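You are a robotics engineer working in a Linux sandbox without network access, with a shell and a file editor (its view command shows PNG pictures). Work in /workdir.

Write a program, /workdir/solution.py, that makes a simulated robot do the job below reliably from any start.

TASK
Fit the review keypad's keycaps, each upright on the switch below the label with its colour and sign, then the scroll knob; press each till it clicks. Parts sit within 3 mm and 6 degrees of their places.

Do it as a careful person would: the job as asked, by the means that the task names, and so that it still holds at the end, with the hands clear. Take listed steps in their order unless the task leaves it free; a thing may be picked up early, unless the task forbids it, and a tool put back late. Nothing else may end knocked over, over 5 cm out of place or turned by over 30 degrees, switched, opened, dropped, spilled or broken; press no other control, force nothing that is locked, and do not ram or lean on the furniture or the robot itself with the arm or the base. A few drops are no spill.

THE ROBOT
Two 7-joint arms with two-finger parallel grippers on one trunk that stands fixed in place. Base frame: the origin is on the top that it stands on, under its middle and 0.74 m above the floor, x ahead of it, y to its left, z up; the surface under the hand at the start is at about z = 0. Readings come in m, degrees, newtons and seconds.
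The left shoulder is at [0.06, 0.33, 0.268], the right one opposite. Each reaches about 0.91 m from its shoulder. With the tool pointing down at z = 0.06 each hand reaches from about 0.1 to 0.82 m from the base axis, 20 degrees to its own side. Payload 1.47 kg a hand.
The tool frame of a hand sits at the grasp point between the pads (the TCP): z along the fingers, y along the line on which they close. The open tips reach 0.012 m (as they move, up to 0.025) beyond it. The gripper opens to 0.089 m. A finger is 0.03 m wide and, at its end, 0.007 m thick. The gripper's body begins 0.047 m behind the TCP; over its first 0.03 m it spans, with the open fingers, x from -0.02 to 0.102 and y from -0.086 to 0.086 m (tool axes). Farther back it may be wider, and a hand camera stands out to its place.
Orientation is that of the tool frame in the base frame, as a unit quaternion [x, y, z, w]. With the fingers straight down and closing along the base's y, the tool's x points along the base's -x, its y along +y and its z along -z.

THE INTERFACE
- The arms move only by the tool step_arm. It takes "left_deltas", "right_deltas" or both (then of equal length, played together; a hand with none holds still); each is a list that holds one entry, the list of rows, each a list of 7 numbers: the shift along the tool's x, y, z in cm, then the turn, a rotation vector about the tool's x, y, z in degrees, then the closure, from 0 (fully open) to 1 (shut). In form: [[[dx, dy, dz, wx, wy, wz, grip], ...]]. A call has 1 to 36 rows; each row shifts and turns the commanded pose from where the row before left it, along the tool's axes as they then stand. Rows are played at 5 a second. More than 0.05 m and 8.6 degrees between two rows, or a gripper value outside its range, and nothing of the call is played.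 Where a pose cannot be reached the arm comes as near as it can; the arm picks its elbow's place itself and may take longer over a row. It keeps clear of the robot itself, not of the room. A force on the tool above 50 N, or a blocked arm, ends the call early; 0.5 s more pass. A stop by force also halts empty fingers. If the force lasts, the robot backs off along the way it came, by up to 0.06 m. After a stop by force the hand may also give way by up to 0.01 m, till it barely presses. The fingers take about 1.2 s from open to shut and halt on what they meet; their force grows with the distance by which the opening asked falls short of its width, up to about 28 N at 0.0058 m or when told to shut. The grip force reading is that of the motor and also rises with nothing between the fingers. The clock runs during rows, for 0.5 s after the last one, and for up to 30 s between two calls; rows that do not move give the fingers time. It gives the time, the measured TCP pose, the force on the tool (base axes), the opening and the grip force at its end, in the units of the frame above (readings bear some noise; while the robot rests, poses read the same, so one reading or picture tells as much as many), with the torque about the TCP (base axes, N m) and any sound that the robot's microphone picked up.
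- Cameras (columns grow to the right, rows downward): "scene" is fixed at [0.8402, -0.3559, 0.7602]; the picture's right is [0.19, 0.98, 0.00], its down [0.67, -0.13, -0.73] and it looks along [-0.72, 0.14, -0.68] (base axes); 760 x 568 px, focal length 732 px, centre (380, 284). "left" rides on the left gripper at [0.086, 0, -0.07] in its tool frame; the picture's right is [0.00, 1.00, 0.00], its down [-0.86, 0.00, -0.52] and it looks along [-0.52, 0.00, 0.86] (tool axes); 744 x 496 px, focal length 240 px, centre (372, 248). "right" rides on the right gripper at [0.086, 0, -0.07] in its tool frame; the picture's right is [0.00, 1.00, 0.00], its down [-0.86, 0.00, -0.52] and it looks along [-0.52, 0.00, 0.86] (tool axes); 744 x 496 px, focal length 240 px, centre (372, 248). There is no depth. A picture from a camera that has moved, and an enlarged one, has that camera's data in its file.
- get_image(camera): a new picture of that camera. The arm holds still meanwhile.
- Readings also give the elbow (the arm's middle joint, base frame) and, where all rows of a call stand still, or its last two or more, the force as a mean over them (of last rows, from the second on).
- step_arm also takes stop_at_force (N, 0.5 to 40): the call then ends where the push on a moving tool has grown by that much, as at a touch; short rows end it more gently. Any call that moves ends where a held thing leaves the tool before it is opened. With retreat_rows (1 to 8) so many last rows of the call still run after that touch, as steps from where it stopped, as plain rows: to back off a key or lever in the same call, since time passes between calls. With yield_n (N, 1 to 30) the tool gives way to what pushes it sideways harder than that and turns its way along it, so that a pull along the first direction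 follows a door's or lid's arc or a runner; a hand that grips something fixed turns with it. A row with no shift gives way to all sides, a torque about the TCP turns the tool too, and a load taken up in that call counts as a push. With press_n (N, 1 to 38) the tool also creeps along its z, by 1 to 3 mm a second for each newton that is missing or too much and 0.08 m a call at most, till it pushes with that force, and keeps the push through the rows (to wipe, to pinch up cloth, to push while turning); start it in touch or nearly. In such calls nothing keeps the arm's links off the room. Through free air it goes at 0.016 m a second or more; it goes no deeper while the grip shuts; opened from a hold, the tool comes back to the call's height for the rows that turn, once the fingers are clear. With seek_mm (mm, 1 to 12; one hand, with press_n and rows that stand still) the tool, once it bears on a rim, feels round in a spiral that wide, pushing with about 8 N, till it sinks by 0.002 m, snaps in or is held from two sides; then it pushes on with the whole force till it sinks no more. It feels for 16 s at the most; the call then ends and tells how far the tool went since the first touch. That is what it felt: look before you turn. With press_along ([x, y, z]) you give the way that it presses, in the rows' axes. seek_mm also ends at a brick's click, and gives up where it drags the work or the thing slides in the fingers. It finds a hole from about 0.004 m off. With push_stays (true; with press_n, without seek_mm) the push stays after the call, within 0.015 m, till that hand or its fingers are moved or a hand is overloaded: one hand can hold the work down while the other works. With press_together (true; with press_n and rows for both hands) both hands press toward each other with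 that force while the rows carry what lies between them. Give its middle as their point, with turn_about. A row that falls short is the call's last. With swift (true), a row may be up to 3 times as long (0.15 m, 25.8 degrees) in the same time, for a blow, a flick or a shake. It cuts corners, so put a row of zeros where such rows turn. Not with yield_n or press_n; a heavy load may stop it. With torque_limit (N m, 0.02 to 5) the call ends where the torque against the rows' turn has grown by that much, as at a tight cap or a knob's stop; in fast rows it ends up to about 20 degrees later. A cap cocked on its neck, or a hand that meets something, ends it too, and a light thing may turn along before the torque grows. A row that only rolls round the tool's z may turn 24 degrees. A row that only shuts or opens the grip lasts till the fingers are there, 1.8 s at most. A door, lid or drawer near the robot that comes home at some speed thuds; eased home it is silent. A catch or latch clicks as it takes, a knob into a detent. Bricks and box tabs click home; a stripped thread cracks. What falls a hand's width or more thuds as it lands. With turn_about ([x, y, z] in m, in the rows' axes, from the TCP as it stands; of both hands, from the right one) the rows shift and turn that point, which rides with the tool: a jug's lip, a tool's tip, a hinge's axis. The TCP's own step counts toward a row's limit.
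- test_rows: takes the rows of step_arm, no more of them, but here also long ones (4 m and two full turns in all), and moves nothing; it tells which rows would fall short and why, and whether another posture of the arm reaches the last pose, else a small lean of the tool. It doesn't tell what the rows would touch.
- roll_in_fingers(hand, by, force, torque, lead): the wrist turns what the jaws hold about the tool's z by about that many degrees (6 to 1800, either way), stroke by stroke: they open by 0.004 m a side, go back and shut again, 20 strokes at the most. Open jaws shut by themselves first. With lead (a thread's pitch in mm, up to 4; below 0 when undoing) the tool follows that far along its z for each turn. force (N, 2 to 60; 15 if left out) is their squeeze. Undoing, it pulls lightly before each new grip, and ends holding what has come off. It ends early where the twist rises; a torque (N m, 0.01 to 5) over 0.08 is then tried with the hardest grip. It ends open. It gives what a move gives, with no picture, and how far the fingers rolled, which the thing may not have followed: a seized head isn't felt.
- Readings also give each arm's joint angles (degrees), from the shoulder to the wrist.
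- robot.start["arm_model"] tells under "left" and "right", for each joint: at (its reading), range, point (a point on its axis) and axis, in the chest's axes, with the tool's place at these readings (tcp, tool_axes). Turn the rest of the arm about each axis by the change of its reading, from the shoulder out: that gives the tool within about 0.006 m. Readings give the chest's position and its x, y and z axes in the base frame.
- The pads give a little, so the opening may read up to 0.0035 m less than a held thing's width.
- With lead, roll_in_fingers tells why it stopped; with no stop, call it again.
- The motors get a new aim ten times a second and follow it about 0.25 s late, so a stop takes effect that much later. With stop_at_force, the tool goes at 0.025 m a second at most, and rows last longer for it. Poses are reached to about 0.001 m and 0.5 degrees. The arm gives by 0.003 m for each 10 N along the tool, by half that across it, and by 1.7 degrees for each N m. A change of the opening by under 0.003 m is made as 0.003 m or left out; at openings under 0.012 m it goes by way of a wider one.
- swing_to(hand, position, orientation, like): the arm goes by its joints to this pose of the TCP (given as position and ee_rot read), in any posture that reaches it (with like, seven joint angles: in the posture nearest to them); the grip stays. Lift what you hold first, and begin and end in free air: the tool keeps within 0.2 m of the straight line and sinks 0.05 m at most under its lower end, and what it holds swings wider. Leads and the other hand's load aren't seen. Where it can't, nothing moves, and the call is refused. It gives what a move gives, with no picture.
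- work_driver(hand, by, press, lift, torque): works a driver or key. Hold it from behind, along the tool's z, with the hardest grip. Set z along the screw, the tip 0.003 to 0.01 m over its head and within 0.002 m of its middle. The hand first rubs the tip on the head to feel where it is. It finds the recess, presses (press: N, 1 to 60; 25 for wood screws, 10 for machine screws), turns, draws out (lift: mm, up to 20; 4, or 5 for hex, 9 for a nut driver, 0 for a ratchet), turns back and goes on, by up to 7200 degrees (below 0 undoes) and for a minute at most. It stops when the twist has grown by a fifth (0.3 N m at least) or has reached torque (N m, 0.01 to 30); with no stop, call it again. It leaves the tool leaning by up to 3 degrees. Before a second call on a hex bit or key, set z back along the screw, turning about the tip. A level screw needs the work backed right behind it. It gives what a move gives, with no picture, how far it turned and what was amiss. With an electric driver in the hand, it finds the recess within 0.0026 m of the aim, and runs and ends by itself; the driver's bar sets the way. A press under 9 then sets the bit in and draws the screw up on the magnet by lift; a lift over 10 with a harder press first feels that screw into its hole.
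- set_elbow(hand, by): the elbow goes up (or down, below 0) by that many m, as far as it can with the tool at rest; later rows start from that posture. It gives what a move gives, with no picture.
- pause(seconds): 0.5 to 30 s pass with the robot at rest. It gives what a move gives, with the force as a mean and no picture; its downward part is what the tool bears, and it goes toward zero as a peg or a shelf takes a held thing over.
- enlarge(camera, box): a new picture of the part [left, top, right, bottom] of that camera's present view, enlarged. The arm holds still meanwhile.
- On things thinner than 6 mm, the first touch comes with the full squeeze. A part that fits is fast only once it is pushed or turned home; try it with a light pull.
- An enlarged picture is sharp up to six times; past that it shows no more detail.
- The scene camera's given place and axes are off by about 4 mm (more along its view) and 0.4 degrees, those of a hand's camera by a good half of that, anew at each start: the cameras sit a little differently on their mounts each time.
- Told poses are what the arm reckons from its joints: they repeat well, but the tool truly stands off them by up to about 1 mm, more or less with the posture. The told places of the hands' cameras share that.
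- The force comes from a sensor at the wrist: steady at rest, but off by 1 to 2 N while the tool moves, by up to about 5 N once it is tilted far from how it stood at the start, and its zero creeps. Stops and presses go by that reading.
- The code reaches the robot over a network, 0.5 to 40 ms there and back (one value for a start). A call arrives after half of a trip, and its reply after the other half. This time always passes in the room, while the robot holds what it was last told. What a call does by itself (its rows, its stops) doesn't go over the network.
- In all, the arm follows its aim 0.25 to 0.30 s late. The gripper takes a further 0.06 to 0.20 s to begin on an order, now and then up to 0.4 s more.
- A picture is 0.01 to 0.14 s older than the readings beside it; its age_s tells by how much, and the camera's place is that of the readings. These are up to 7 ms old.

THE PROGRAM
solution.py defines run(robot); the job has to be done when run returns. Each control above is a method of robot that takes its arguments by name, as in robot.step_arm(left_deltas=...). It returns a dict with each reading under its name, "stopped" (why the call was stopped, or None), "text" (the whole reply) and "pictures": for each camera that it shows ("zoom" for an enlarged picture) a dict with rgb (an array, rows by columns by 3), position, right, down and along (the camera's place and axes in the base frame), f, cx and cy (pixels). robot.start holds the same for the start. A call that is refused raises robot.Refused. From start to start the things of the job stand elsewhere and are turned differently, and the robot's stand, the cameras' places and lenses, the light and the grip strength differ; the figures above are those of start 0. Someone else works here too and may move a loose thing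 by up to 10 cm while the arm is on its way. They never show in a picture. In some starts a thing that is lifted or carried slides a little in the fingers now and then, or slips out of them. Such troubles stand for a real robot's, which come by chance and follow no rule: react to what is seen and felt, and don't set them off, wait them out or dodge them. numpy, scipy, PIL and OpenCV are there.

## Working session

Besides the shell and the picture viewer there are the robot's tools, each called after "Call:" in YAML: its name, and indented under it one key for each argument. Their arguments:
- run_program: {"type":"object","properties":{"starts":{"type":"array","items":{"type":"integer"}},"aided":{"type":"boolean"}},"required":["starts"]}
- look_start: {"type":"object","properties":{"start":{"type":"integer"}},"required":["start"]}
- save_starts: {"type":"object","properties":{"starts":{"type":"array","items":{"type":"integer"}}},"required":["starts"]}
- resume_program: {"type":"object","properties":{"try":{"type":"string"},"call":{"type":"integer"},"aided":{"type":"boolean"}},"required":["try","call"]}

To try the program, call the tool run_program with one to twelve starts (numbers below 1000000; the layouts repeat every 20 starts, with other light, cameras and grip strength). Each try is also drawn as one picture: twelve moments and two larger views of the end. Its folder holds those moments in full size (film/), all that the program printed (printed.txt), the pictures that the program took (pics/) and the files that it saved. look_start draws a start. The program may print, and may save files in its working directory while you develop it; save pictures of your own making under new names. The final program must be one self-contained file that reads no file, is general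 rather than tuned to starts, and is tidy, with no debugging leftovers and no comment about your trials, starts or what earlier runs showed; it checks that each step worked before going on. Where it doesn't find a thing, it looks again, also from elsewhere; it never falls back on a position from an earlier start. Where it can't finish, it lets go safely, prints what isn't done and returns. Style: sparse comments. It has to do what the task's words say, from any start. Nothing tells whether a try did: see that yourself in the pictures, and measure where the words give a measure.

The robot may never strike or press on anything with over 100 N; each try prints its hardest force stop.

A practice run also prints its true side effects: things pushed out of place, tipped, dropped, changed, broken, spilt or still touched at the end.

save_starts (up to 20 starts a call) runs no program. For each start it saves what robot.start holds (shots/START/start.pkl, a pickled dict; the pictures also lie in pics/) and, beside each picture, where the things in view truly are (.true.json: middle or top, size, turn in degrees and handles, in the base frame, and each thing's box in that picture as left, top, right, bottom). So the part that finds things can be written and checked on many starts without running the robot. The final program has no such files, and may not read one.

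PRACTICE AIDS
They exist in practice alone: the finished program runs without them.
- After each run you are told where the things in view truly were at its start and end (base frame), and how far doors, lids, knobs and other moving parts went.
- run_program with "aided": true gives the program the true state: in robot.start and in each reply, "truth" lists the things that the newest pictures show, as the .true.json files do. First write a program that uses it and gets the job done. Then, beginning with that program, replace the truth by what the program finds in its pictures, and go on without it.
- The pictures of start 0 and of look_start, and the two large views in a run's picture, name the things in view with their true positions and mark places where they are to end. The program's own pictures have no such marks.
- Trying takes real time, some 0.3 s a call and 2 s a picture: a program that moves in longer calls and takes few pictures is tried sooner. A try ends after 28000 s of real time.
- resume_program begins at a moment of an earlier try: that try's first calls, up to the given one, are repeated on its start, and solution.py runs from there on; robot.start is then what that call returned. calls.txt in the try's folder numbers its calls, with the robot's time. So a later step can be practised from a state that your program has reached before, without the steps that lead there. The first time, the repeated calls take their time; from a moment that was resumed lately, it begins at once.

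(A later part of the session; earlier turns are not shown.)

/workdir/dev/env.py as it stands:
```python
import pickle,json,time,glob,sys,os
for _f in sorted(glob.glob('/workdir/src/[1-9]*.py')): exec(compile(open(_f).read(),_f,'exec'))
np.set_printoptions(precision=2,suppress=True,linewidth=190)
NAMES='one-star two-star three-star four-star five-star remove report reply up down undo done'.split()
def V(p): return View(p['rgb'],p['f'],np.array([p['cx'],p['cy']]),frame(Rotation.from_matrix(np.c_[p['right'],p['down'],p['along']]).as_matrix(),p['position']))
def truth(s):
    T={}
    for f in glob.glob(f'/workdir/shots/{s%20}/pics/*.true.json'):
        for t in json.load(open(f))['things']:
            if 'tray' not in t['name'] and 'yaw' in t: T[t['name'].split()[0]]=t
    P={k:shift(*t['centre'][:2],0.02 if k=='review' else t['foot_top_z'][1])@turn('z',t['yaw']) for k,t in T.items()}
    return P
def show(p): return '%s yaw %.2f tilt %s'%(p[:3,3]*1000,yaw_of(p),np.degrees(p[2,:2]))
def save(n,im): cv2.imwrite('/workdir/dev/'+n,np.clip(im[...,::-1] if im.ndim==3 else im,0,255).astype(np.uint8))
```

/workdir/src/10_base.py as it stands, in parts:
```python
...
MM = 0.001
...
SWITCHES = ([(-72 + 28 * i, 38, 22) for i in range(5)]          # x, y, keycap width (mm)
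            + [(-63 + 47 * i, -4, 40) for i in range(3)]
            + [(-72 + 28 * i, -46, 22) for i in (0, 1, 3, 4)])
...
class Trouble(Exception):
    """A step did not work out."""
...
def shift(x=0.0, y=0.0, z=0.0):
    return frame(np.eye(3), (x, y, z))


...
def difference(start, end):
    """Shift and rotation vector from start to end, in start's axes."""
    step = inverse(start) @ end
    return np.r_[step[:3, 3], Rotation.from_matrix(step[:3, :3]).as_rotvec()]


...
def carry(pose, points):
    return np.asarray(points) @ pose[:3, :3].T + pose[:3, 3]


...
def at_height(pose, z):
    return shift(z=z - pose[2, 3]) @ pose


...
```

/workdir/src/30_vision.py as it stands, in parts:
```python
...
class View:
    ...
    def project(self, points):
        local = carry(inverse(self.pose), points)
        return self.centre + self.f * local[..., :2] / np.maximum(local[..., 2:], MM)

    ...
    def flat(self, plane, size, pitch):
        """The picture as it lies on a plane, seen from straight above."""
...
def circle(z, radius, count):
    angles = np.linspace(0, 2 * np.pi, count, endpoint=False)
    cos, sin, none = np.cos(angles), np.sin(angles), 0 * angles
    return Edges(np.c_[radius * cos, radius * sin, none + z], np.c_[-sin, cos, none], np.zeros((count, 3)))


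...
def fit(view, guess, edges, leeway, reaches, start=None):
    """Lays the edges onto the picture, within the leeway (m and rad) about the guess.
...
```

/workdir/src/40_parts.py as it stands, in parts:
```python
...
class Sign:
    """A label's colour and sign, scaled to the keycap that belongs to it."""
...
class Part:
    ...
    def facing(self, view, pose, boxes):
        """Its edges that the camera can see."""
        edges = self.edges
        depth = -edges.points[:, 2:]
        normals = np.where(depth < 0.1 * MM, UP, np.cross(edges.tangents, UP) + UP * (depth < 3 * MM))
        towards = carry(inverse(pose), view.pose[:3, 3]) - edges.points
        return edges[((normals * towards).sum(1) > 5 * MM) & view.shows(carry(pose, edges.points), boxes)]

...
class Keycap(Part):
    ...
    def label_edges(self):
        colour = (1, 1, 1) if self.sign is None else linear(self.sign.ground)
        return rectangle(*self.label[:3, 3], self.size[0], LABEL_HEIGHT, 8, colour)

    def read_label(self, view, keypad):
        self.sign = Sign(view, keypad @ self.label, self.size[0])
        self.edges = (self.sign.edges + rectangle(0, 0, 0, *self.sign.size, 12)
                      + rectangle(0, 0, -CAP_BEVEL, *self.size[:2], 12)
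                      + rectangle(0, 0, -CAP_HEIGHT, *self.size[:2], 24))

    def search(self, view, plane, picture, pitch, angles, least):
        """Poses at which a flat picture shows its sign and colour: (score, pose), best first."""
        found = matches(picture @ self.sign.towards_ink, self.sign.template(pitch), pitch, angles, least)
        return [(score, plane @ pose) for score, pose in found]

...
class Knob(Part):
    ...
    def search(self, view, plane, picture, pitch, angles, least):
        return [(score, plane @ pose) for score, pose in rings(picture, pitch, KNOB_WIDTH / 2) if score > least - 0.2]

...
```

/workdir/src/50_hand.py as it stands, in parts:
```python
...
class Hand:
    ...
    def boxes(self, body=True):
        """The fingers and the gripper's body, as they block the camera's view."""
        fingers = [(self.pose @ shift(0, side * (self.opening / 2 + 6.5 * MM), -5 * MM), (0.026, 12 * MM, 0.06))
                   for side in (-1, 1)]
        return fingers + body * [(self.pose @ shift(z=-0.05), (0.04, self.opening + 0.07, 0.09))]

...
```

Call:
run_program:
  starts: [7]

```text
start 7: the program ran to its end; ended at 408 s after 336 calls; force stops 0; side effects: none; picture: runs/012_start7/film.png
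truly, at the start (base frame, m): review keypad middle [0.348, -0.038, 0.017], turned -6.0 degrees; one-star keycap middle [0.212, -0.185, 0.012], turned -81.0 degrees; two-star keycap middle [0.321, -0.267, 0.012], turned -95.0 degrees; three-star keycap middle [0.271, -0.314, 0.012], turned 3.0 degrees; four-star keycap middle [0.266, -0.226, 0.012], turned -83.0 degrees; five-star keycap middle [0.316, -0.18, 0.012], turned -92.0 degrees; remove keycap middle [0.375, -0.302, 0.012], turned -84.0 degrees; report keycap middle [0.368, -0.183, 0.012], turned -91.0 degrees; reply keycap middle [0.371, -0.242, 0.012], turned -87.0 degrees; up keycap middle [0.217, -0.273, 0.012], turned -87.0 degrees; down keycap middle [0.264, -0.183, 0.012], turned -87.0 degrees; undo keycap middle [0.323, -0.311, 0.012], turned -177.0 degrees; done keycap middle [0.214, -0.229, 0.012], turned -78.0 degrees; scroll knob middle [0.219, -0.317, 0.013], turned -87.0 degrees; rubber stamp middle [0.32, -0.43, 0.039], turned -85.0 degrees; desk fan vanes middle [0.687, -0.544, 0.265], turned to 0.0 degrees (shut 0.0, open 180.0)
truly, at the end (base frame, m): review keypad middle [0.348, -0.038, 0.017], turned -6.0 degrees; one-star keycap middle [0.212, -0.185, 0.012], turned -81.0 degrees; two-star keycap middle [0.308, 0.004, 0.032], turned -5.0 degrees; three-star keycap middle [0.281, -0.293, 0.015], turned -6.0 degrees; four-star keycap middle [0.315, -0.18, 0.012], turned -6.0 degrees; five-star keycap middle [0.392, -0.005, 0.032], turned -6.0 degrees; remove keycap middle [0.285, -0.036, 0.032], turned -6.0 degrees; report keycap middle [0.332, -0.041, 0.032], turned -6.0 degrees; reply keycap middle [0.379, -0.046, 0.032], turned -6.0 degrees; up keycap middle [0.217, -0.273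, 0.012], turned -87.0 degrees; down keycap middle [0.3, -0.08, 0.032], turned -6.0 degrees; undo keycap middle [0.355, -0.086, 0.032], turned -6.0 degrees; done keycap middle [0.214, -0.229, 0.012], turned -78.0 degrees; scroll knob middle [0.219, -0.317, 0.013], turned -87.0 degrees; rubber stamp middle [0.32, -0.43, 0.039], turned -85.0 degrees; keycap tray middle [0.293, -0.247, 0.004], turned -87.0 degrees
truly, parts that move: desk fan vanes turns from 0 (shut) to 180 (open) degrees: 0 at the start, 0 to 0 on the way, 0 at the end; right mouse button slides from 0 (shut) to 1 (open) mm: -0 at the start, -0 to -0 on the way, -0 at the end; left mouse button slides from 0 (shut) to 1 (open) mm: -0 at the start, -0 to -0 on the way, -0 at the end
  press 9 [-0.07  0.26 -2.11  0.11 -0.09  0.25] F [ 0.  -0.9  8.2]
[ 615| 336]    held #71 [ 1.24 -0.01 12.95] d [ 0.01 -0.    0.01 -0.03  0.02  0.04] [0.92 0.7 ]
[ 616| 336]    pad #72 [-0.02 -0.19 -0.03 -0.01 -0.01  0.  ] [292.     0.96]
[ 616| 336]   IN down [ 0.87 -0.54 -2.22 -0.08 -0.05  0.3 ]
[ 626| 343]    press 6 [-0.12 -0.11  1.17] F [-0.8 -1.3  6.1]
[ 630| 345]    press 14 [-0.02 -0.1   0.87] F [-2.1 -1.3 16. ]
[ 634| 347]    stop/heard: None snap [299.5 -78.9  64.1] open 0.0 ['mount', 'press_home', 'press']
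[ 634| 347]    press 22 [-0.4  -0.34 -0.03] F [-1.1 -2.5 21.2]
[ 636| 348] == mount four try 0
[ 637| 348]   route ('yaw -83 -> -6', array([-63.,  29., 108., 150., 139., -47., -20.]), array([  21.,   39.,   40.,   95.,  151.,  -57., -103.]))
[ 655| 361]   taken [ 266.93 -225.45   20.43] yaw -82.9 tilt [0. 0.] [0.98 0.75] open 0.0221 J [-62.  31. 107. 150. 138. -48. -19.]
[ 663| 364]    held #74 [ 0.76  0.14 13.73] d [ 0.19 -0.14  0.24  0.11 -0.38 -0.34] [0.93 0.71]
[ 664| 364]    pad #75 [ 0.15  0.11  0.07  0.14 -0.16 -0.03] [220.     0.96]
four: it doesn't sit right in the fingers
[ 678| 371]    held #77 [ 0.78  0.14 13.7 ] d [ 0.03  0.    0.03 -0.02 -0.03  0.  ] [0.94 0.7 ]
[ 684| 374]    stop/heard: stopped in row 6 (right hand): the force on the tool changed by as much as was asked; the commanded pose now lies on the row's line, as far along as the tool got None [ 314.4 -179.4   34.5] open 0.0221 ['recover', 'lay_down']
[ 701| 385]    pad #79 [-1.52  0.5  -0.26 -0.18 -0.08  0.14] [453.     0.99]
[ 701| 385] keypad [347.95 -39.05  20.  ] yaw -5.9 tilt [0. 0.]
[ 705| 388]   tile #80 [ 0.32 -0.18] three:0.96 four:0.95
[ 705| 388]   at four [ 313.72 -180.47   22.31] yaw -6.2 tilt [0.65 0.  ]
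[ 705| 388] == mount three try 0
[ 706| 388]   route ('yaw -177 -> 174', array([ -68.,  -20.,   60.,  152., -154.,  -41.,  -33.]), array([ -10.,    9.,   60.,  135.,  -12.,   41., -115.]))
[ 726| 403]   taken [ 271.95 -314.36   19.8 ] yaw 3.3 tilt [0. 0.] [0.98 0.93] open 0.0221 J [ -64.  -15.   58.  150. -160.  -40.  -25.]
three: the arm can't swing there: it found no way there; nothing moved
Giving up: the arm can't swing there: it found no way there; nothing moved
[ 734| 408]    stop/heard: None thud [ 271.1 -314.4  300.2] open 0.0888 []
Not done: the one is not fitted.
Not done: the three is not fitted.
Not done: the four is not fitted.
Not done: the up is not fitted.
Not done: the done is not fitted.
Not done: the knob is not fitted.
[ 734| 408] end
```

```bash
cd /workdir; cut -c1-210 runs/012_start7/printed.txt | head -175
```

```text
[  17|  11]    pad #1 [-0.36  0.9   0.3   0.01 -0.05  0.17] [372.     0.97]
[  17|  11] keypad [347.36 -36.56  20.  ] yaw -5.8 tilt [0. 0.]
[  22|  15]    pad #2 [-0.44 -0.17  0.37  0.   -0.05  0.03] [370.     0.96]
[  27|  19]    pad #3 [ 2.44 -0.77  0.45 -0.26 -0.19  0.04] [384.   1.]
[  35|  25]    pad #4 [-1.24 -2.53  0.17 -0.1   0.24  0.02] [384.   1.]
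[  35|  25] calib [-1.51  0.73  0.77  1.24 -1.79 -0.77  0.68 -1.99  0.25] res 1.9 [347.91 -38.54  19.89] yaw -5.8 tilt [-0.14 -0.18]
[  56|  33]   tile #17 [ 0.3 -0.3] one:0.98 two:0.95 three:0.95 four:0.94 five:0.95 remove:0.88 report:0.93 reply:0.93 up:0.97 up:0.98 down:0.98 down:0.98 undo:0.97 done:0.96 knob:0.99
[  56|  33]   at one [ 211.51 -186.04   21.12] yaw -80.7 tilt [0.99 0.1 ]
[  56|  33]   at two [ 319.87 -267.24   22.27] yaw -94.7 tilt [0.44 0.49]
[  56|  33]   at three [ 270.73 -314.03   22.49] yaw 3.6 tilt [ 0.6  -0.16]
[  56|  33]   at four [ 265.92 -226.74   20.67] yaw -82.7 tilt [0.44 0.65]
[  56|  33]   at five [ 315.   -179.68   21.37] yaw -91.8 tilt [0.67 0.45]
[  56|  33]   at remove [ 375.78 -303.65   17.93] yaw -83.7 tilt [0.52 0.29]
[  56|  33]   at report [ 368.03 -182.99   19.45] yaw -90.6 tilt [0.15 0.32]
[  56|  33]   at reply [ 372.2  -243.33   17.85] yaw -86.9 tilt [0.71 0.33]
[  56|  33]   at up [ 216.7  -273.67   21.02] yaw -86.8 tilt [ 0.68 -0.07]
[  56|  33]   at down [ 263.54 -182.99   20.24] yaw -86.6 tilt [0.85 0.35]
[  56|  33]   at undo [ 324.17 -313.04   17.35] yaw -176.6 tilt [-0.06  0.26]
[  56|  33]   at done [ 214.29 -230.59   16.74] yaw -77.4 tilt [0.59 0.01]
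[  56|  33]   at knob [ 219.29 -317.69   21.46] yaw 0.0 tilt [-0.25 -0.07]
[  56|  33] == mount report try 0
[  60|  33]   route ('yaw 89 -> 174', array([ 22., -11.,   4., 154.,   1.,  37., -64.]), array([  22.,   -1.,   25.,  142.,    1.,   39., -128.]))
[  78|  48]   taken [ 367.57 -182.33   19.74] yaw -90.7 tilt [0. 0.] [0.97 0.94] open 0.0221 J [ 20. -11.   6. 153.   2.  38. -65.]
[  84|  52]    held #19 [-0.17  0.18 13.81] d [ 0.58  0.18 -0.25 -0.43 -0.41 -0.39] [0.93 0.9 ]
[  85|  52]    pad #20 [-0.02 -0.11 -0.07  0.11 -0.14  0.02] [276.   1.]
[  90|  54]    held #21 [-0.19  0.17 13.85] d [ 0.02 -0.01 -0.04 -0.02 -0.01  0.  ] [0.93 0.88]
[  92|  54]    pad #22 [ 0.05  0.16 -0.06 -0.03 -0.01 -0.01] [218.   1.]
[ 100|  58]    settled [0.05 0.85 0.41 0.25 0.21 0.12]
[ 105|  60]    press 5 [-0.53  0.01 -0.9   0.25  0.21  0.12] F [-1.  -0.5  4.4]
[ 109|  62]    press 9 [-0.41  0.2  -0.79  0.12 -0.13  0.  ] F [-1.7 -1.5  9.1]
[ 110|  62]    held #23 [-0.27  0.16 13.93] d [ 0.08 -0.01 -0.08  0.07 -0.05  0.01] [0.92 0.87]
[ 112|  62]    pad #24 [-0.04 -0.07 -0.09  0.04  0.02  0.03] [214.   1.]
[ 112|  62]   IN report [-0.38  0.33 -1.05  0.11 -0.23  0.04]
[ 124|  69]    press 6 [0.11 0.66 1.43] F [-0.1 -0.2  4.2]
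[ 128|  71]    press 14 [0.1  0.66 1.23] F [-1.1 -0.8 13.6]
[ 132|  73]    stop/heard: None snap [331.4 -40.6  64. ] open 0.0 ['mount', 'press_home', 'press']
[ 132|  73]    press 22 [-0.13  0.43  0.33] F [-2.2 -2.3 21.9]
[ 135|  74] == mount reply try 0
[ 135|  74]   route ('yaw 93 -> 174', array([ 16., -15.,  -0., 157.,  -1.,  38., -76.]), array([  31.,    4.,   11.,  136.,   -1.,   40., -131.]))
[ 157|  86]   taken [ 370.81 -241.93   19.51] yaw -86.6 tilt [0. 0.] [0.97 0.94] open 0.0221 J [ 14. -15.   1. 157.   0.  38. -78.]
[ 165|  89]    held #26 [ 0.06  0.14 13.15] d [ 0.34  0.14  0.35 -0.14 -0.27  0.19] [0.93 0.86]
[ 166|  89]    pad #27 [-0.05 -0.2   0.17 -0.07 -0.01 -0.02] [379.   1.]
[ 172|  92]    held #28 [-0.16  0.14 13.38] d [ 0.22  0.   -0.24  0.03 -0.2  -0.01] [0.94 0.92]
[ 173|  92]    pad #29 [-0.17  0.13 -0.04  0.   -0.02 -0.02] [295.     0.92]
[ 181|  96]    settled [-0.51 -0.01  0.59  0.15 -0.06 -0.1 ]
[ 185|  98]    press 5 [-0.39  0.08 -0.91 -0.08 -0.05  0.35] F [0.1 0.1 4.1]
[ 189| 100]    press 9 [-0.49  0.09 -0.81 -0.08 -0.05  0.35] F [-1.1  0.3  7.6]
[ 190| 100]    held #30 [-2.3   0.16 15.53] d [ 2.13  0.04 -2.16  0.14 -1.64 -0.16] [0.93 0.83]
[ 191| 100]    pad #31 [ 0.04  0.01  0.04  0.01 -0.02 -0.  ] [285.     0.94]
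[ 191| 100]   IN reply [-2.23  0.13  1.19 -0.32 -1.65  0.49]
[ 202| 107]    press 6 [-0.42  0.24  1.44] F [0.  0.1 4.2]
[ 205| 109]    press 14 [-0.42  0.23  1.24] F [-1.1  0.4 12.5]
[ 209| 111]    stop/heard: None snap [377.4 -45.8  63.9] open 0.0 ['mount', 'press_home', 'press']
[ 209| 111]    press 22 [-0.64 -0.05  0.04] F [-1.1 -1.8 22.1]
[ 211| 112] == mount remove try 0
[ 212| 112]   route ('yaw -84 -> -6', array([ -3., -17.,   8., 158.,   3.,  38.,  87.]), array([ 34.,  -6.,  19., 148.,   3.,  38.,  56.]))
[ 236| 128]   taken [ 374.59 -302.01   19.96] yaw -83.6 tilt [0. 0.] [0.96 0.91] open 0.0221 J [ -4. -16.   9. 158.   4.  38.  86.]
[ 244| 132]    held #33 [-0.16  0.06 16.63] d [ 0.12 -0.06 -3.   -0.47 -0.16 -0.09] [0.78 0.85]
[ 245| 132]    pad #34 [ 0.25  0.13  0.03 -0.17  0.05  0.01] [390.   1.]
[ 250| 134]    held #35 [-0.06  0.07 16.53] d [ 0.1  -0.    0.1   0.3  -0.05  0.02] [0.95 0.85]
[ 251| 134]    pad #36 [ 0.09  0.33 -0.2  -0.01  0.01  0.01] [322.   1.]
[ 258| 138]    settled [-0.8  -0.71  0.33  0.45  0.15  0.07]
[ 262| 141]    press 5 [-0.05 -0.88 -5.47  0.1   0.05  0.07] F [-1.1  0.3  4.3]
[ 265| 142]    press 9 [ 0.14 -1.   -5.47  0.22  0.16  0.07] F [-0.7  0.1  8.3]
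[ 268| 144]    held #37 [-0.07  0.06 16.51] d [-0.    0.01  0.02 -0.1  -0.01  0.01] [0.95 0.85]
[ 269| 144]    pad #38 [-0.25  0.04 -0.15 -0.01 -0.03  0.01] [339.     0.98]
[ 276| 148]    settled [ 0.18  0.42  0.52  0.11 -0.32  0.07]
[ 280| 150]    press 5 [ 0.39  0.7  -2.08  0.23 -0.21 -0.04] F [-1.2  0.7  2.9]
[ 283| 152]    press 9 [ 0.27  0.51 -1.98  0.35 -0.1   0.07] F [-1.1  0.1  8.7]
[ 285| 152]    held #39 [-2.32  0.08 18.83] d [-2.27 -0.01 -2.31 -0.08  1.52 -0.03] [0.95 0.78]
[ 286| 152]    pad #40 [ 0.41 -0.02  0.03  0.01  0.02 -0.  ] [314.   1.]
[ 286| 152]   IN remove [-1.07 -0.25  0.61  0.08 -1.49  0.02]
[ 295| 158]    press 6 [0.2  0.13 1.93] F [ 0.2 -0.6  4.2]
[ 298| 160]    press 14 [0.24 0.2  1.73] F [-0.9 -1.  14.3]
[ 301| 162]    stop/heard: None snap [285.2 -35.9  64.1] open 0.0 ['mount', 'press_home', 'press']
[ 301| 162]    press 22 [ 0.02 -0.08  0.53] F [-0.8 -2.  20.2]
[ 303| 163] == mount five try 0
[ 305| 163]   route ('yaw 88 -> 174', array([ 32., -21.,  -1., 162.,  -2.,  39., -56.]), array([  40.,   10.,    5.,  128.,   -2.,   42., -129.]))
[ 321| 177]   taken [ 315.17 -179.66   19.29] yaw -91.6 tilt [0. 0.] [0.97 0.93] open 0.0221 J [ 32. -21.  -2. 162.  -1.  39. -58.]
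[ 328| 180]    held #42 [-1.06  0.02 13.24] d [ 1.2   0.01 -0.03 -0.1  -0.62 -0.08] [0.95 0.84]
[ 329| 180]    pad #43 [-0.3  -0.54  0.43  0.21 -0.13 -0.  ] [367.     0.99]
[ 334| 182]    held #44 [-1.07  0.02 13.25] d [ 0.01  0.   -0.01 -0.01 -0.03  0.  ] [0.95 0.84]
[ 335| 182]    pad #45 [-0.06  0.25 -0.13 -0.01  0.04 -0.04] [307.     0.99]
[ 338| 184]    settled [ 0.18 -0.01 -0.02 -0.17  0.01  0.04]
[ 341| 187]    press 5 [-0.66 -0.33 -0.42 -0.29 -0.1   0.04] F [-0.6 -0.2  4.3]
[ 345| 188]    press 9 [-0.66 -0.33 -0.32 -0.3  -0.21  0.04] F [-2.  -2.  10.2]
[ 346| 188]    held #46 [-1.05  0.01 13.23] d [-0.01 -0.01  0.01 -0.04 -0.09  0.01] [0.95 0.83]
[ 347| 188]    pad #47 [-0.08 -0.12  0.12 -0.02  0.02  0.01] [286.     0.99]
[ 347| 188]   IN five [-0.66  0.08 -0.56 -0.27 -0.29  0.02]
[ 357| 196]    press 6 [0.22 0.68 1.08] F [-1.7  0.   6.5]
[ 360| 198]    press 14 [0.16 0.72 0.98] F [-0.8 -1.5 12.6]
[ 364| 199]    stop/heard: None snap [391.1  -4.8  63.8] open 0.0 ['mount', 'press_home', 'press']
[ 364| 199]    press 22 [-0.22  0.07 -0.12] F [-2.7 -2.5 21.1]
[ 366| 201] == mount two try 0
[ 368| 201]   route ('yaw -95 -> -6', array([  93.,   24.,  -92.,  141., -146.,  -45., -111.]), array([  84.,   33.,  -43.,  105., -152.,  -53., -145.]))
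[ 389| 218]   taken [ 321.46 -267.67   20.34] yaw -94.8 tilt [0. 0.] [0.97 0.75] open 0.0221 J [  90.   18.  -87.  140. -153.  -43. -103.]
[ 397| 222]    held #49 [ 0.15  0.15 14.91] d [-0.66 -0.14 -1.45  0.1   0.82 -0.5 ] [0.87 0.61]
[ 398| 222]    pad #50 [ 1.11  0.61 -0.15 -0.06 -0.14 -0.01] [365.     0.99]
[ 403| 224]    held #51 [ 0.18  0.16 14.86] d [ 0.03 -0.02  0.05  0.36 -0.57 -0.36] [0.89 0.61]
[ 404| 224]    pad #52 [-0.02  0.21 -0.06 -0.08 -0.06 -0.01] [263.     0.91]
[ 410| 229]    settled [-0.63  0.78 -0.97 -0.14  0.18 -0.09]
[ 414| 231]    press 5 [-0.87  0.4  -0.88 -0.15 -0.17 -0.1 ] F [-3.2 -0.3  4.2]
[ 418| 233]    press 9 [-0.86  0.5  -0.78  0.08 -0.18 -0.1 ] F [-2.4 -0.2  9. ]
[ 419| 233]    held #53 [-0.03  0.17 15.14] d [-0.21 -0.01 -0.28  0.53  0.24 -0.29] [0.89 0.59]
[ 420| 233]    pad #54 [-0.3  -0.04  0.12 -0.    0.03 -0.  ] [243.     0.91]
[ 420| 233]   IN two [-0.38 -0.18 -0.31  0.45 -0.28  0.25]
[ 430| 240]    press 6 [0.38 0.93 1.4 ] F [-0.8  0.4  5. ]
[ 433| 242]    press 14 [0.41 1.13 1.2 ] F [-2.7 -1.8 15.9]
[ 436| 244]    stop/heard: None snap [308.9   5.4  63.7] open 0.0 ['mount', 'press_home', 'press']
[ 436| 244]    press 22 [0.27 1.02 0.2 ] F [-1.6 -1.8 21.8]
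[ 439| 245] == mount undo try 0
[ 440| 245]   route ('yaw -177 -> -6', array([  83.,   23.,  -92.,  141., -147.,  -45.,  -38.]), array([  66.,   25.,  -34.,  112., -162.,  -48., -152.]))
[ 458| 258]   taken [ 323.44 -311.66   20.67] yaw -176.7 tilt [0. 0.] [0.99 0.83] open 0.0221 J [  83.   21.  -92.  141. -148.  -44.  -37.]
[ 465| 262]    held #56 [-0.07  0.12 14.4 ] d [-0.23 -0.12 -0.67  0.06  0.06 -0.25] [0.95 0.69]
[ 467| 262]    pad #57 [ 0.23 -0.12  0.05 -0.08  0.1   0.06] [236.     0.95]
[ 471| 265]    held #58 [ 0.47  0.14 14.04] d [ 0.55 -0.01  0.36 -0.06  0.67 -0.03] [0.97 0.52]
[ 472| 265]    pad #59 [ 0.11  0.12 -0.26  0.    0.01  0.04] [154.     0.82]
[ 475| 267]    settled [ 0.1   0.09 -0.2  -0.1   0.09  0.01]
[ 479| 269]    press 5 [ 0.44 -0.99 -5.21  0.01  0.08  0.02] F [-0.7 -0.6  5.1]
[ 483| 271]    press 9 [ 0.74 -1.02 -5.31  0.12 -0.04  0.02] F [-1.3  0.3  7.1]
[ 486| 272]    held #60 [ 0.45  0.14 14.06] d [-0.02 -0.   -0.02  0.01  0.1  -0.01] [0.96 0.52]
[ 487| 272]    pad #61 [-0.04 -0.37  0.03 -0.01  0.01 -0.01] [156.     0.83]
[ 494| 276]    settled [-0.06  0.66 -0.44 -0.18  0.24  0.01]
[ 498| 279]    press 5 [-0.43 -0.1  -1.16 -0.19  0.13  0.12] F [-2.1 -0.7  6.6]
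[ 501| 280]    press 9 [-0.42 -0.   -1.06  0.04  0.23  0.12] F [-1.  -0.3  9.3]
[ 502| 280]    held #62 [ 0.43  0.14 14.08] d [-0.02 -0.   -0.02  0.03  0.03 -0.  ] [0.96 0.52]
[ 504| 280]    pad #63 [ 0.03  0.3  -0.01  0.   -0.04  0.02] [158.     0.87]
[ 504| 280]   IN undo [ 0.36 -0.39 -1.29 -0.01  0.15  0.03]
[ 514| 288]    press 6 [-0.35  0.5   1.01] F [-1.7 -0.8  5.6]
[ 517| 290]    press 14 [-0.3   0.56  0.71] F [-1.7 -1.2 13.5]
[ 521| 291]    stop/heard: None snap [355.6 -84.7  63.8] open 0.0 ['mount', 'press_home', 'press']
[ 521| 291]    press 22 [-0.62  0.17 -0.19] F [-0.8 -0.5 19.6]
[ 523| 293] == mount down try 0
[ 524| 293]   route ('yaw -87 -> -6', array([-46.,  26.,  99., 145., 142., -47., -12.]), array([ -3.,  27.,  62., 123., 147., -49., -95.]))
[ 561| 313]   taken [ 264.13 -181.96   20.55] yaw -86.6 tilt [0. 0.] [1.   0.69] open 0.0221 J [-48.  24.  98. 144. 145. -45. -16.]
[ 570| 316]    held #65 [ 1.32 -0.02 12.87] d [ 0.78  0.02  0.67  0.18  1.64 -0.35] [0.96 0.69]
[ 572| 316]    pad #66 [-0.38  0.5   0.29  0.11  0.05 -0.1 ] [387.     0.98]
[ 577| 319]    held #67 [ 1.25 -0.02 12.95] d [-0.07 -0.   -0.07 -0.03 -0.1  -0.01] [0.94 0.71]
[ 578| 319]    pad #68 [-0.1   0.12 -0.1  -0.02  0.05  0.02] [307.     0.97]
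[ 586| 323]    settled [-0.26 -0.11 -0.26  0.07 -0.3  -0.2 ]
[ 590| 325]    press 5 [-0.09  0.1  -2.56 -0.16 -0.29 -0.08] F [-0.8 -1.9  5.6]
[ 593| 327]    press 9 [ 0.12  0.18 -2.45  0.07 -0.3  -0.2 ] F [-1.  -1.   8.7]
[ 597| 328]    held #69 [ 1.24 -0.01 12.96] d [-0.01 -0.01 -0.02  0.02  0.02  0.03] [0.94 0.7 ]
[ 598| 328]    pad #70 [ 0.05  0.06  0.11 -0.01  0.01  0.01] [296.     0.96]
[ 605| 332]    settled [-0.05  0.02  0.59 -0.02 -0.31  0.36]
[ 610| 334]    press 5 [ 0.12  0.14 -2.11 -0.01 -0.2   0.36] F [-0.9 -1.6  5.9]
[ 613| 336]    press 9 [-0.07  0.26 -2.11  0.11 -0.09  0.25] F [ 0.  -0.9  8.2]
[ 615| 336]    held #71 [ 1.24 -0.01 12.95] d [ 0.01 -0.    0.01 -0.03  0.02  0.04] [0.92 0.7 ]
[ 616| 336]    pad #72 [-0.02 -0.19 -0.03 -0.01 -0.01  0.  ] [292.     0.96]
[ 616| 336]   IN down [ 0.87 -0.54 -2.22 -0.08 -0.05  0.3 ]
[ 626| 343]    press 6 [-0.12 -0.11  1.17] F [-0.8 -1.3  6.1]
[ 630| 345]    press 14 [-0.02 -0.1   0.87] F [-2.1 -1.3 16. ]
[ 634| 347]    stop/heard: None snap [299.5 -78.9  64.1] open 0.0 ['mount', 'press_home', 'press']
[ 634| 347]    press 22 [-0.4  -0.34 -0.03] F [-1.1 -2.5 21.2]
[ 636| 348] == mount four try 0
[ 637| 348]   route ('yaw -83 -> -6', array([-63.,  29., 108., 150., 139., -47., -20.]), array([  21.,   39.,   40.,   95.,  151.,  -57., -103.]))
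[ 655| 361]   taken [ 266.93 -225.45   20.43] yaw -82.9 tilt [0. 0.] [0.98 0.75] open 0.0221 J [-62.  31. 107. 150. 138. -48. -19.]
[ 663| 364]    held #74 [ 0.76  0.14 13.73] d [ 0.19 -0.14  0.24  0.11 -0.38 -0.34] [0.93 0.71]
[ 664| 364]    pad #75 [ 0.15  0.11  0.07  0.14 -0.16 -0.03] [220.     0.96]
four: it doesn't sit right in the fingers
[ 678| 371]    held #77 [ 0.78  0.14 13.7 ] d [ 0.03  0.    0.03 -0.02 -0.03  0.  ] [0.94 0.7 ]
[ 684| 374]    stop/heard: stopped in row 6 (right hand): the force on the tool changed by as much as was asked; the commanded pose now lies on the row's line, as far along as the tool got None [ 314.4 -179.4  
[ 701| 385]    pad #79 [-1.52  0.5  -0.26 -0.18 -0.08  0.14] [453.     0.99]
[ 701| 385] keypad [347.95 -39.05  20.  ] yaw -5.9 tilt [0. 0.]
[ 705| 388]   tile #80 [ 0.32 -0.18] three:0.96 four:0.95
[ 705| 388]   at four [ 313.72 -180.47   22.31] yaw -6.2 tilt [0.65 0.  ]
[ 705| 388] == mount three try 0
[ 706| 388]   route ('yaw -177 -> 174', array([ -68.,  -20.,   60.,  152., -154.,  -41.,  -33.]), array([ -10.,    9.,   60.,  135.,  -12.,   41., -115.]))
[ 726| 403]   taken [ 271.95 -314.36   19.8 ] yaw 3.3 tilt [0. 0.] [0.98 0.93] open 0.0221 J [ -64.  -15.   58.  150. -160.  -40.  -25.]
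three: the arm can't swing there: it found no way there; nothing moved
Giving up: the arm can't swing there: it found no way there; nothing moved
[ 734| 408]    stop/heard: None thud [ 271.1 -314.4  300.2] open 0.0888 []
Not done: the one is not fitted.
Not done: the three is not fitted.
Not done: the four is not fitted.
```

```bash
cd /workdir; cat >> dev/env.py <<'EOF'
NM='one two three four five remove report reply up down undo done knob'.split()
def load(run):
    L=pickle.load(open(glob.glob(f'/workdir/runs/{run:03d}_*/views.pkl')[0] if isinstance(run,int) else run,'rb'))
    for l in L: l['view']=View(cv2.imdecode(l['png'],1),l['f'],l['centre'],l['cam'])
    parts=[Keycap(n,x*MM,y*MM,w*MM) for n,(x,y,w) in zip(NM,SWITCHES)]+[Knob()]
    lab=[l for l in L if l['stack'] in ([],['read_labels'])][:12]
    for c,l in zip(parts,lab): c.read_label(l['view'],l['keypad'])
    return L,dict(zip(NM,parts))
class FakeHand(Hand):
    def __init__(s,l): s.pose,s.opening=l['tool'],l['opening']
def draw(v,pts,ok=None,scale=1):
    im=v.rgb.copy()
    for i,u in enumerate(v.project(pts)): cv2.circle(im,tuple(int(a) for a in (u-.5)*16),20,(0,255,0) if ok is None or ok[i] else (255,0,0),-1,cv2.LINE_AA,4)
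    return im
def sheet(ims,n,name='o.png'):
    ims=list(ims)+[0*ims[0]]*(-len(ims)%n)
    save(name,np.vstack([np.hstack(ims[i:i+n]) for i in range(0,len(ims),n)]))
EOF
cat > dev/t5.py <<'EOF'
exec(open('/workdir/dev/env.py').read())
L,P=load(12);ims=[]
for i in (21,28,30,35,39,44,51,58,67,74,76,62):
    l=L[i];p=P[l['holding']];pose=l['tool']@L[i+1]['held'];e=p.facing(l['view'],pose,FakeHand(l).boxes(False))
    ims.append(draw(l['view'],carry(pose,e.points))[:,130:620])
sheet(ims,4)
EOF
python dev/t5.py
```

```text
(no output)
```

View /workdir/dev/o.png

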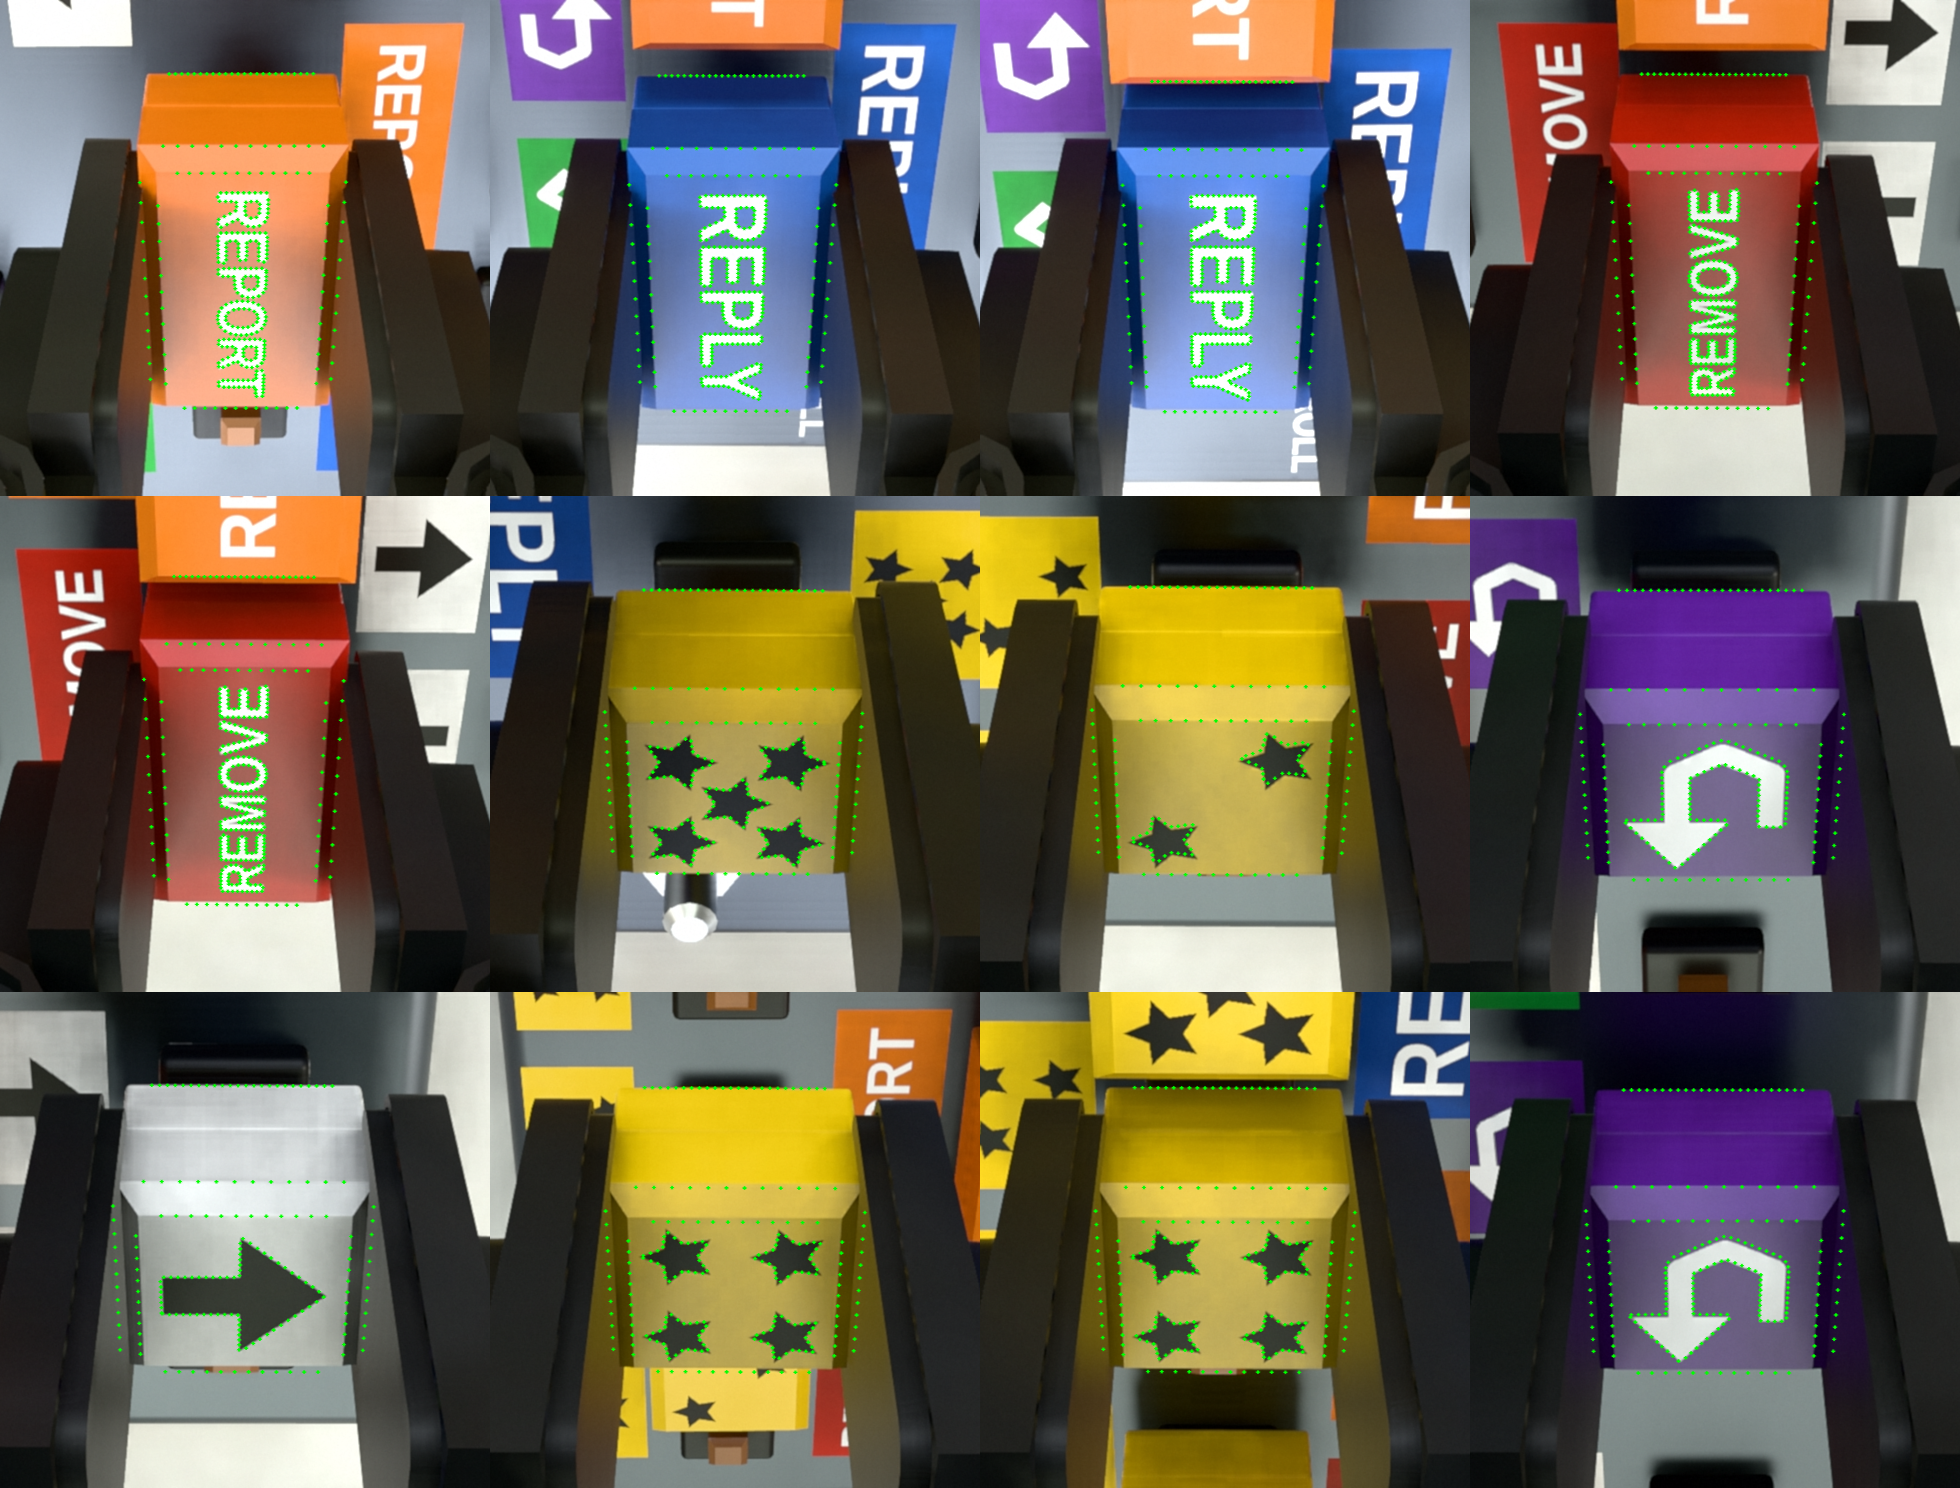

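```bash
cd /workdir; python - <<'EOF'
s=open('src/40_parts.py').read()
s=s.replace('''        self.sign = Sign(view, keypad @ self.label, self.size[0])
''','''        keypad, agree = fit(view, keypad, self.label_edges(), [MM, MM] + [1e-5] * 4, (1.5 * MM, 0.6 * MM))
        if agree.mean() < 0.75:
            raise Trouble("a label can't be read")
        self.sign = Sign(view, keypad @ self.label, self.size[0])
''')
open('src/40_parts.py','w').write(s)
EOF
cat > dev/t6.py <<'EOF'
exec(open('/workdir/dev/env.py').read())
L,P=load(12)
for n,l in zip(NM,L[5:17]):
    p,a=fit(l['view'],l['keypad'],P[n].label_edges(),[MM,MM,3*MM]+[1e-5]*3,(1.5*MM,.6*MM))
    c=P[n].label; print(n,difference(l['keypad']@c,p@c)[:3]*1000,a.mean(),np.array(fit.info),(l['tool'][:3,3]-L[4]['tool'][:3,3])*1000)
def D(a,b): d=difference(a,b); return np.r_[d[:3]*1000,np.degrees(d[3:])]
for i,l in enumerate(L):
    if 'inserted' in l['stack'] and 'measure_held' in l['stack']:
        p=P[l['holding']];v=l['view'];ref=L[i+2]['keypad']@p.seat@shift(z=.001)
        g=l['tool']@L[i-2]['held'] ; h=FakeHand(l);h.opening-=.002
        e=p.facing(v,g,h.boxes(False));sg=(e.contrast!=0).any(1);bot=e.points[:,2]<-.01
        g=at_height(g,ref[2,3])
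        _,g=max(p.search(v,g,v.flat(g,(.055,.055),.00025),.00025,[0],.5),key=lambda m:m[0])
        for tag,m in (('sign',sg),('top ',~sg&~bot),('body',~sg),('all ',sg|~sg)):
            q,a=fit(v,g,e[m],[.003]*3+[.002,.002,.02],(.0008,.0005,.0003))
            print(l['holding'],tag,D(ref,q),'%.2f'%a.mean(),np.array(fit.info))
EOF
python dev/t6.py
```

```text
one [ 0.18 -0.14  0.38] 1.0 [0.14 0.1 ] [-0.12  0.22  0.02]
two [ 0.2  -0.26  0.65] 1.0 [0.17 0.12] [-0.13  0.32  0.12]
three [ 0.15 -0.36  0.78] 1.0 [0.1  0.08] [-0.14  0.33  0.12]
four [ 0.08 -0.27  0.51] 1.0 [0.07 0.02] [-0.14  0.33  0.13]
five [-0.01 -0.3   0.58] 1.0 [0.14 0.07] [-0.13  0.33  0.13]
remove [ 0.11 -0.09 -0.11] 1.0 [0.07 0.06] [-0.13  0.33  0.13]
report [ 0.12 -0.1   0.06] 1.0 [0.12 0.11] [-0.13  0.33  0.13]
reply [ 0.04 -0.11  0.22] 1.0 [0.03 0.04] [-0.13  0.33  0.13]
up [ 0.29 -0.06  0.63] 1.0 [0.06 0.11] [-0.12  0.33  0.13]
down [ 0.23 -0.05  0.92] 1.0 [0.06 0.14] [-0.12  0.33  0.13]
undo [ 0.08 -0.04  0.12] 1.0 [-0.01  0.06] [-0.12  0.33  0.13]
done [ 0.02 -0.03  0.29] 1.0 [0.   0.05] [-0.12  0.33  0.13]
```

```bash
cd /workdir; sed -i "s/if 'inserted' in l\['stack'\] and 'measure_held' in l\['stack'\]:/if 'measure_held' in l['stack'] and i in (23,30,39,46,53,62,71):/" dev/t6.py; python dev/t6.py | tail -28
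```

```text
report sign [ 0.56  0.22  0.05 -0.14 -0.22 -0.05] 1.00 [0.04 0.12]
report top  [ 0.2   0.26  0.09 -0.07 -0.08 -0.04] 1.00 [0.06 0.1 ]
report body [ 0.81  0.29 -0.55 -0.12 -0.48 -0.22] 0.97 [0.18 0.19]
report all  [ 0.28  0.22  0.32 -0.08 -0.06 -0.05] 0.89 [0.01 0.17]
reply sign [ 0.19  0.11  0.36  0.14  0.23 -0.31] 1.00 [-0.2   0.12]
reply top  [ 0.44  0.21 -0.13  0.14  0.21 -0.27] 1.00 [0.26 0.06]
reply body [ 0.79  0.22 -0.47  0.13 -0.05 -0.26] 1.00 [0.54 0.1 ]
reply all  [ 0.61  0.13 -0.07  0.15 -0.06 -0.31] 0.92 [-0.14  0.21]
remove sign [0.37 0.19 0.27 0.27 0.19 0.01] 1.00 [-0.48  0.18]
remove top  [ 0.73  0.24  0.34  0.27  0.1  -0.02] 1.00 [-0.07  0.09]
remove body [ 0.73  0.24  0.34  0.27  0.1  -0.02] 0.72 [-0.07  0.09]
remove all  [0.65 0.2  0.55 0.32 0.08 0.02] 0.84 [-0.49  0.22]
five sign [ 0.57  0.05 -0.1   0.35 -0.03 -0.04] 0.96 [-0.31  0.26]
five top  [ 0.42  0.22 -0.13  0.34 -0.01 -0.04] 0.95 [0.12 0.14]
five body [ 0.77  0.22 -0.44  0.31 -0.41  0.04] 0.94 [0.29 0.28]
five all  [ 0.38  0.06  0.07  0.32 -0.17  0.02] 0.79 [-0.28  0.37]
two sign [-0.44  0.18 -0.42 -0.45  0.57 -0.04] 0.97 [-0.37  0.22]
two top  [-0.07  0.35 -0.27 -0.44  0.26  0.44] 1.00 [0.3  0.27]
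two body [-0.09  0.35 -0.26 -0.44  0.45  0.43] 1.00 [0.28 0.16]
two all  [ 0.32  0.35  0.25 -0.44  0.55  0.46] 0.70 [-0.01  0.33]
undo sign [-1.17  0.41 -1.22  0.05 -0.19 -0.04] 0.99 [-1.2   0.22]
undo top  [-0.23  0.46 -0.59 -0.04 -0.36  0.02] 1.00 [0.34 0.08]
undo body [-0.62  0.45 -0.99 -0.06 -0.02  0.03] 1.00 [0.49 0.16]
undo all  [ 0.52  0.48  0.46 -0.08 -0.38  0.03] 0.70 [-1.07  0.42]
down sign [-0.43  0.4  -0.21 -0.05 -0.03 -0.25] 1.00 [-0.33  0.12]
down top  [-0.6   0.36 -0.54 -0.11 -0.15 -0.38] 0.78 [0.43 0.17]
down body [-0.43  0.36 -0.41 -0.07 -0.45 -0.28] 0.83 [0.37 0.14]
down all  [ 0.28  0.41  0.5  -0.07 -0.28 -0.28] 0.91 [-0.09  0.25]
```

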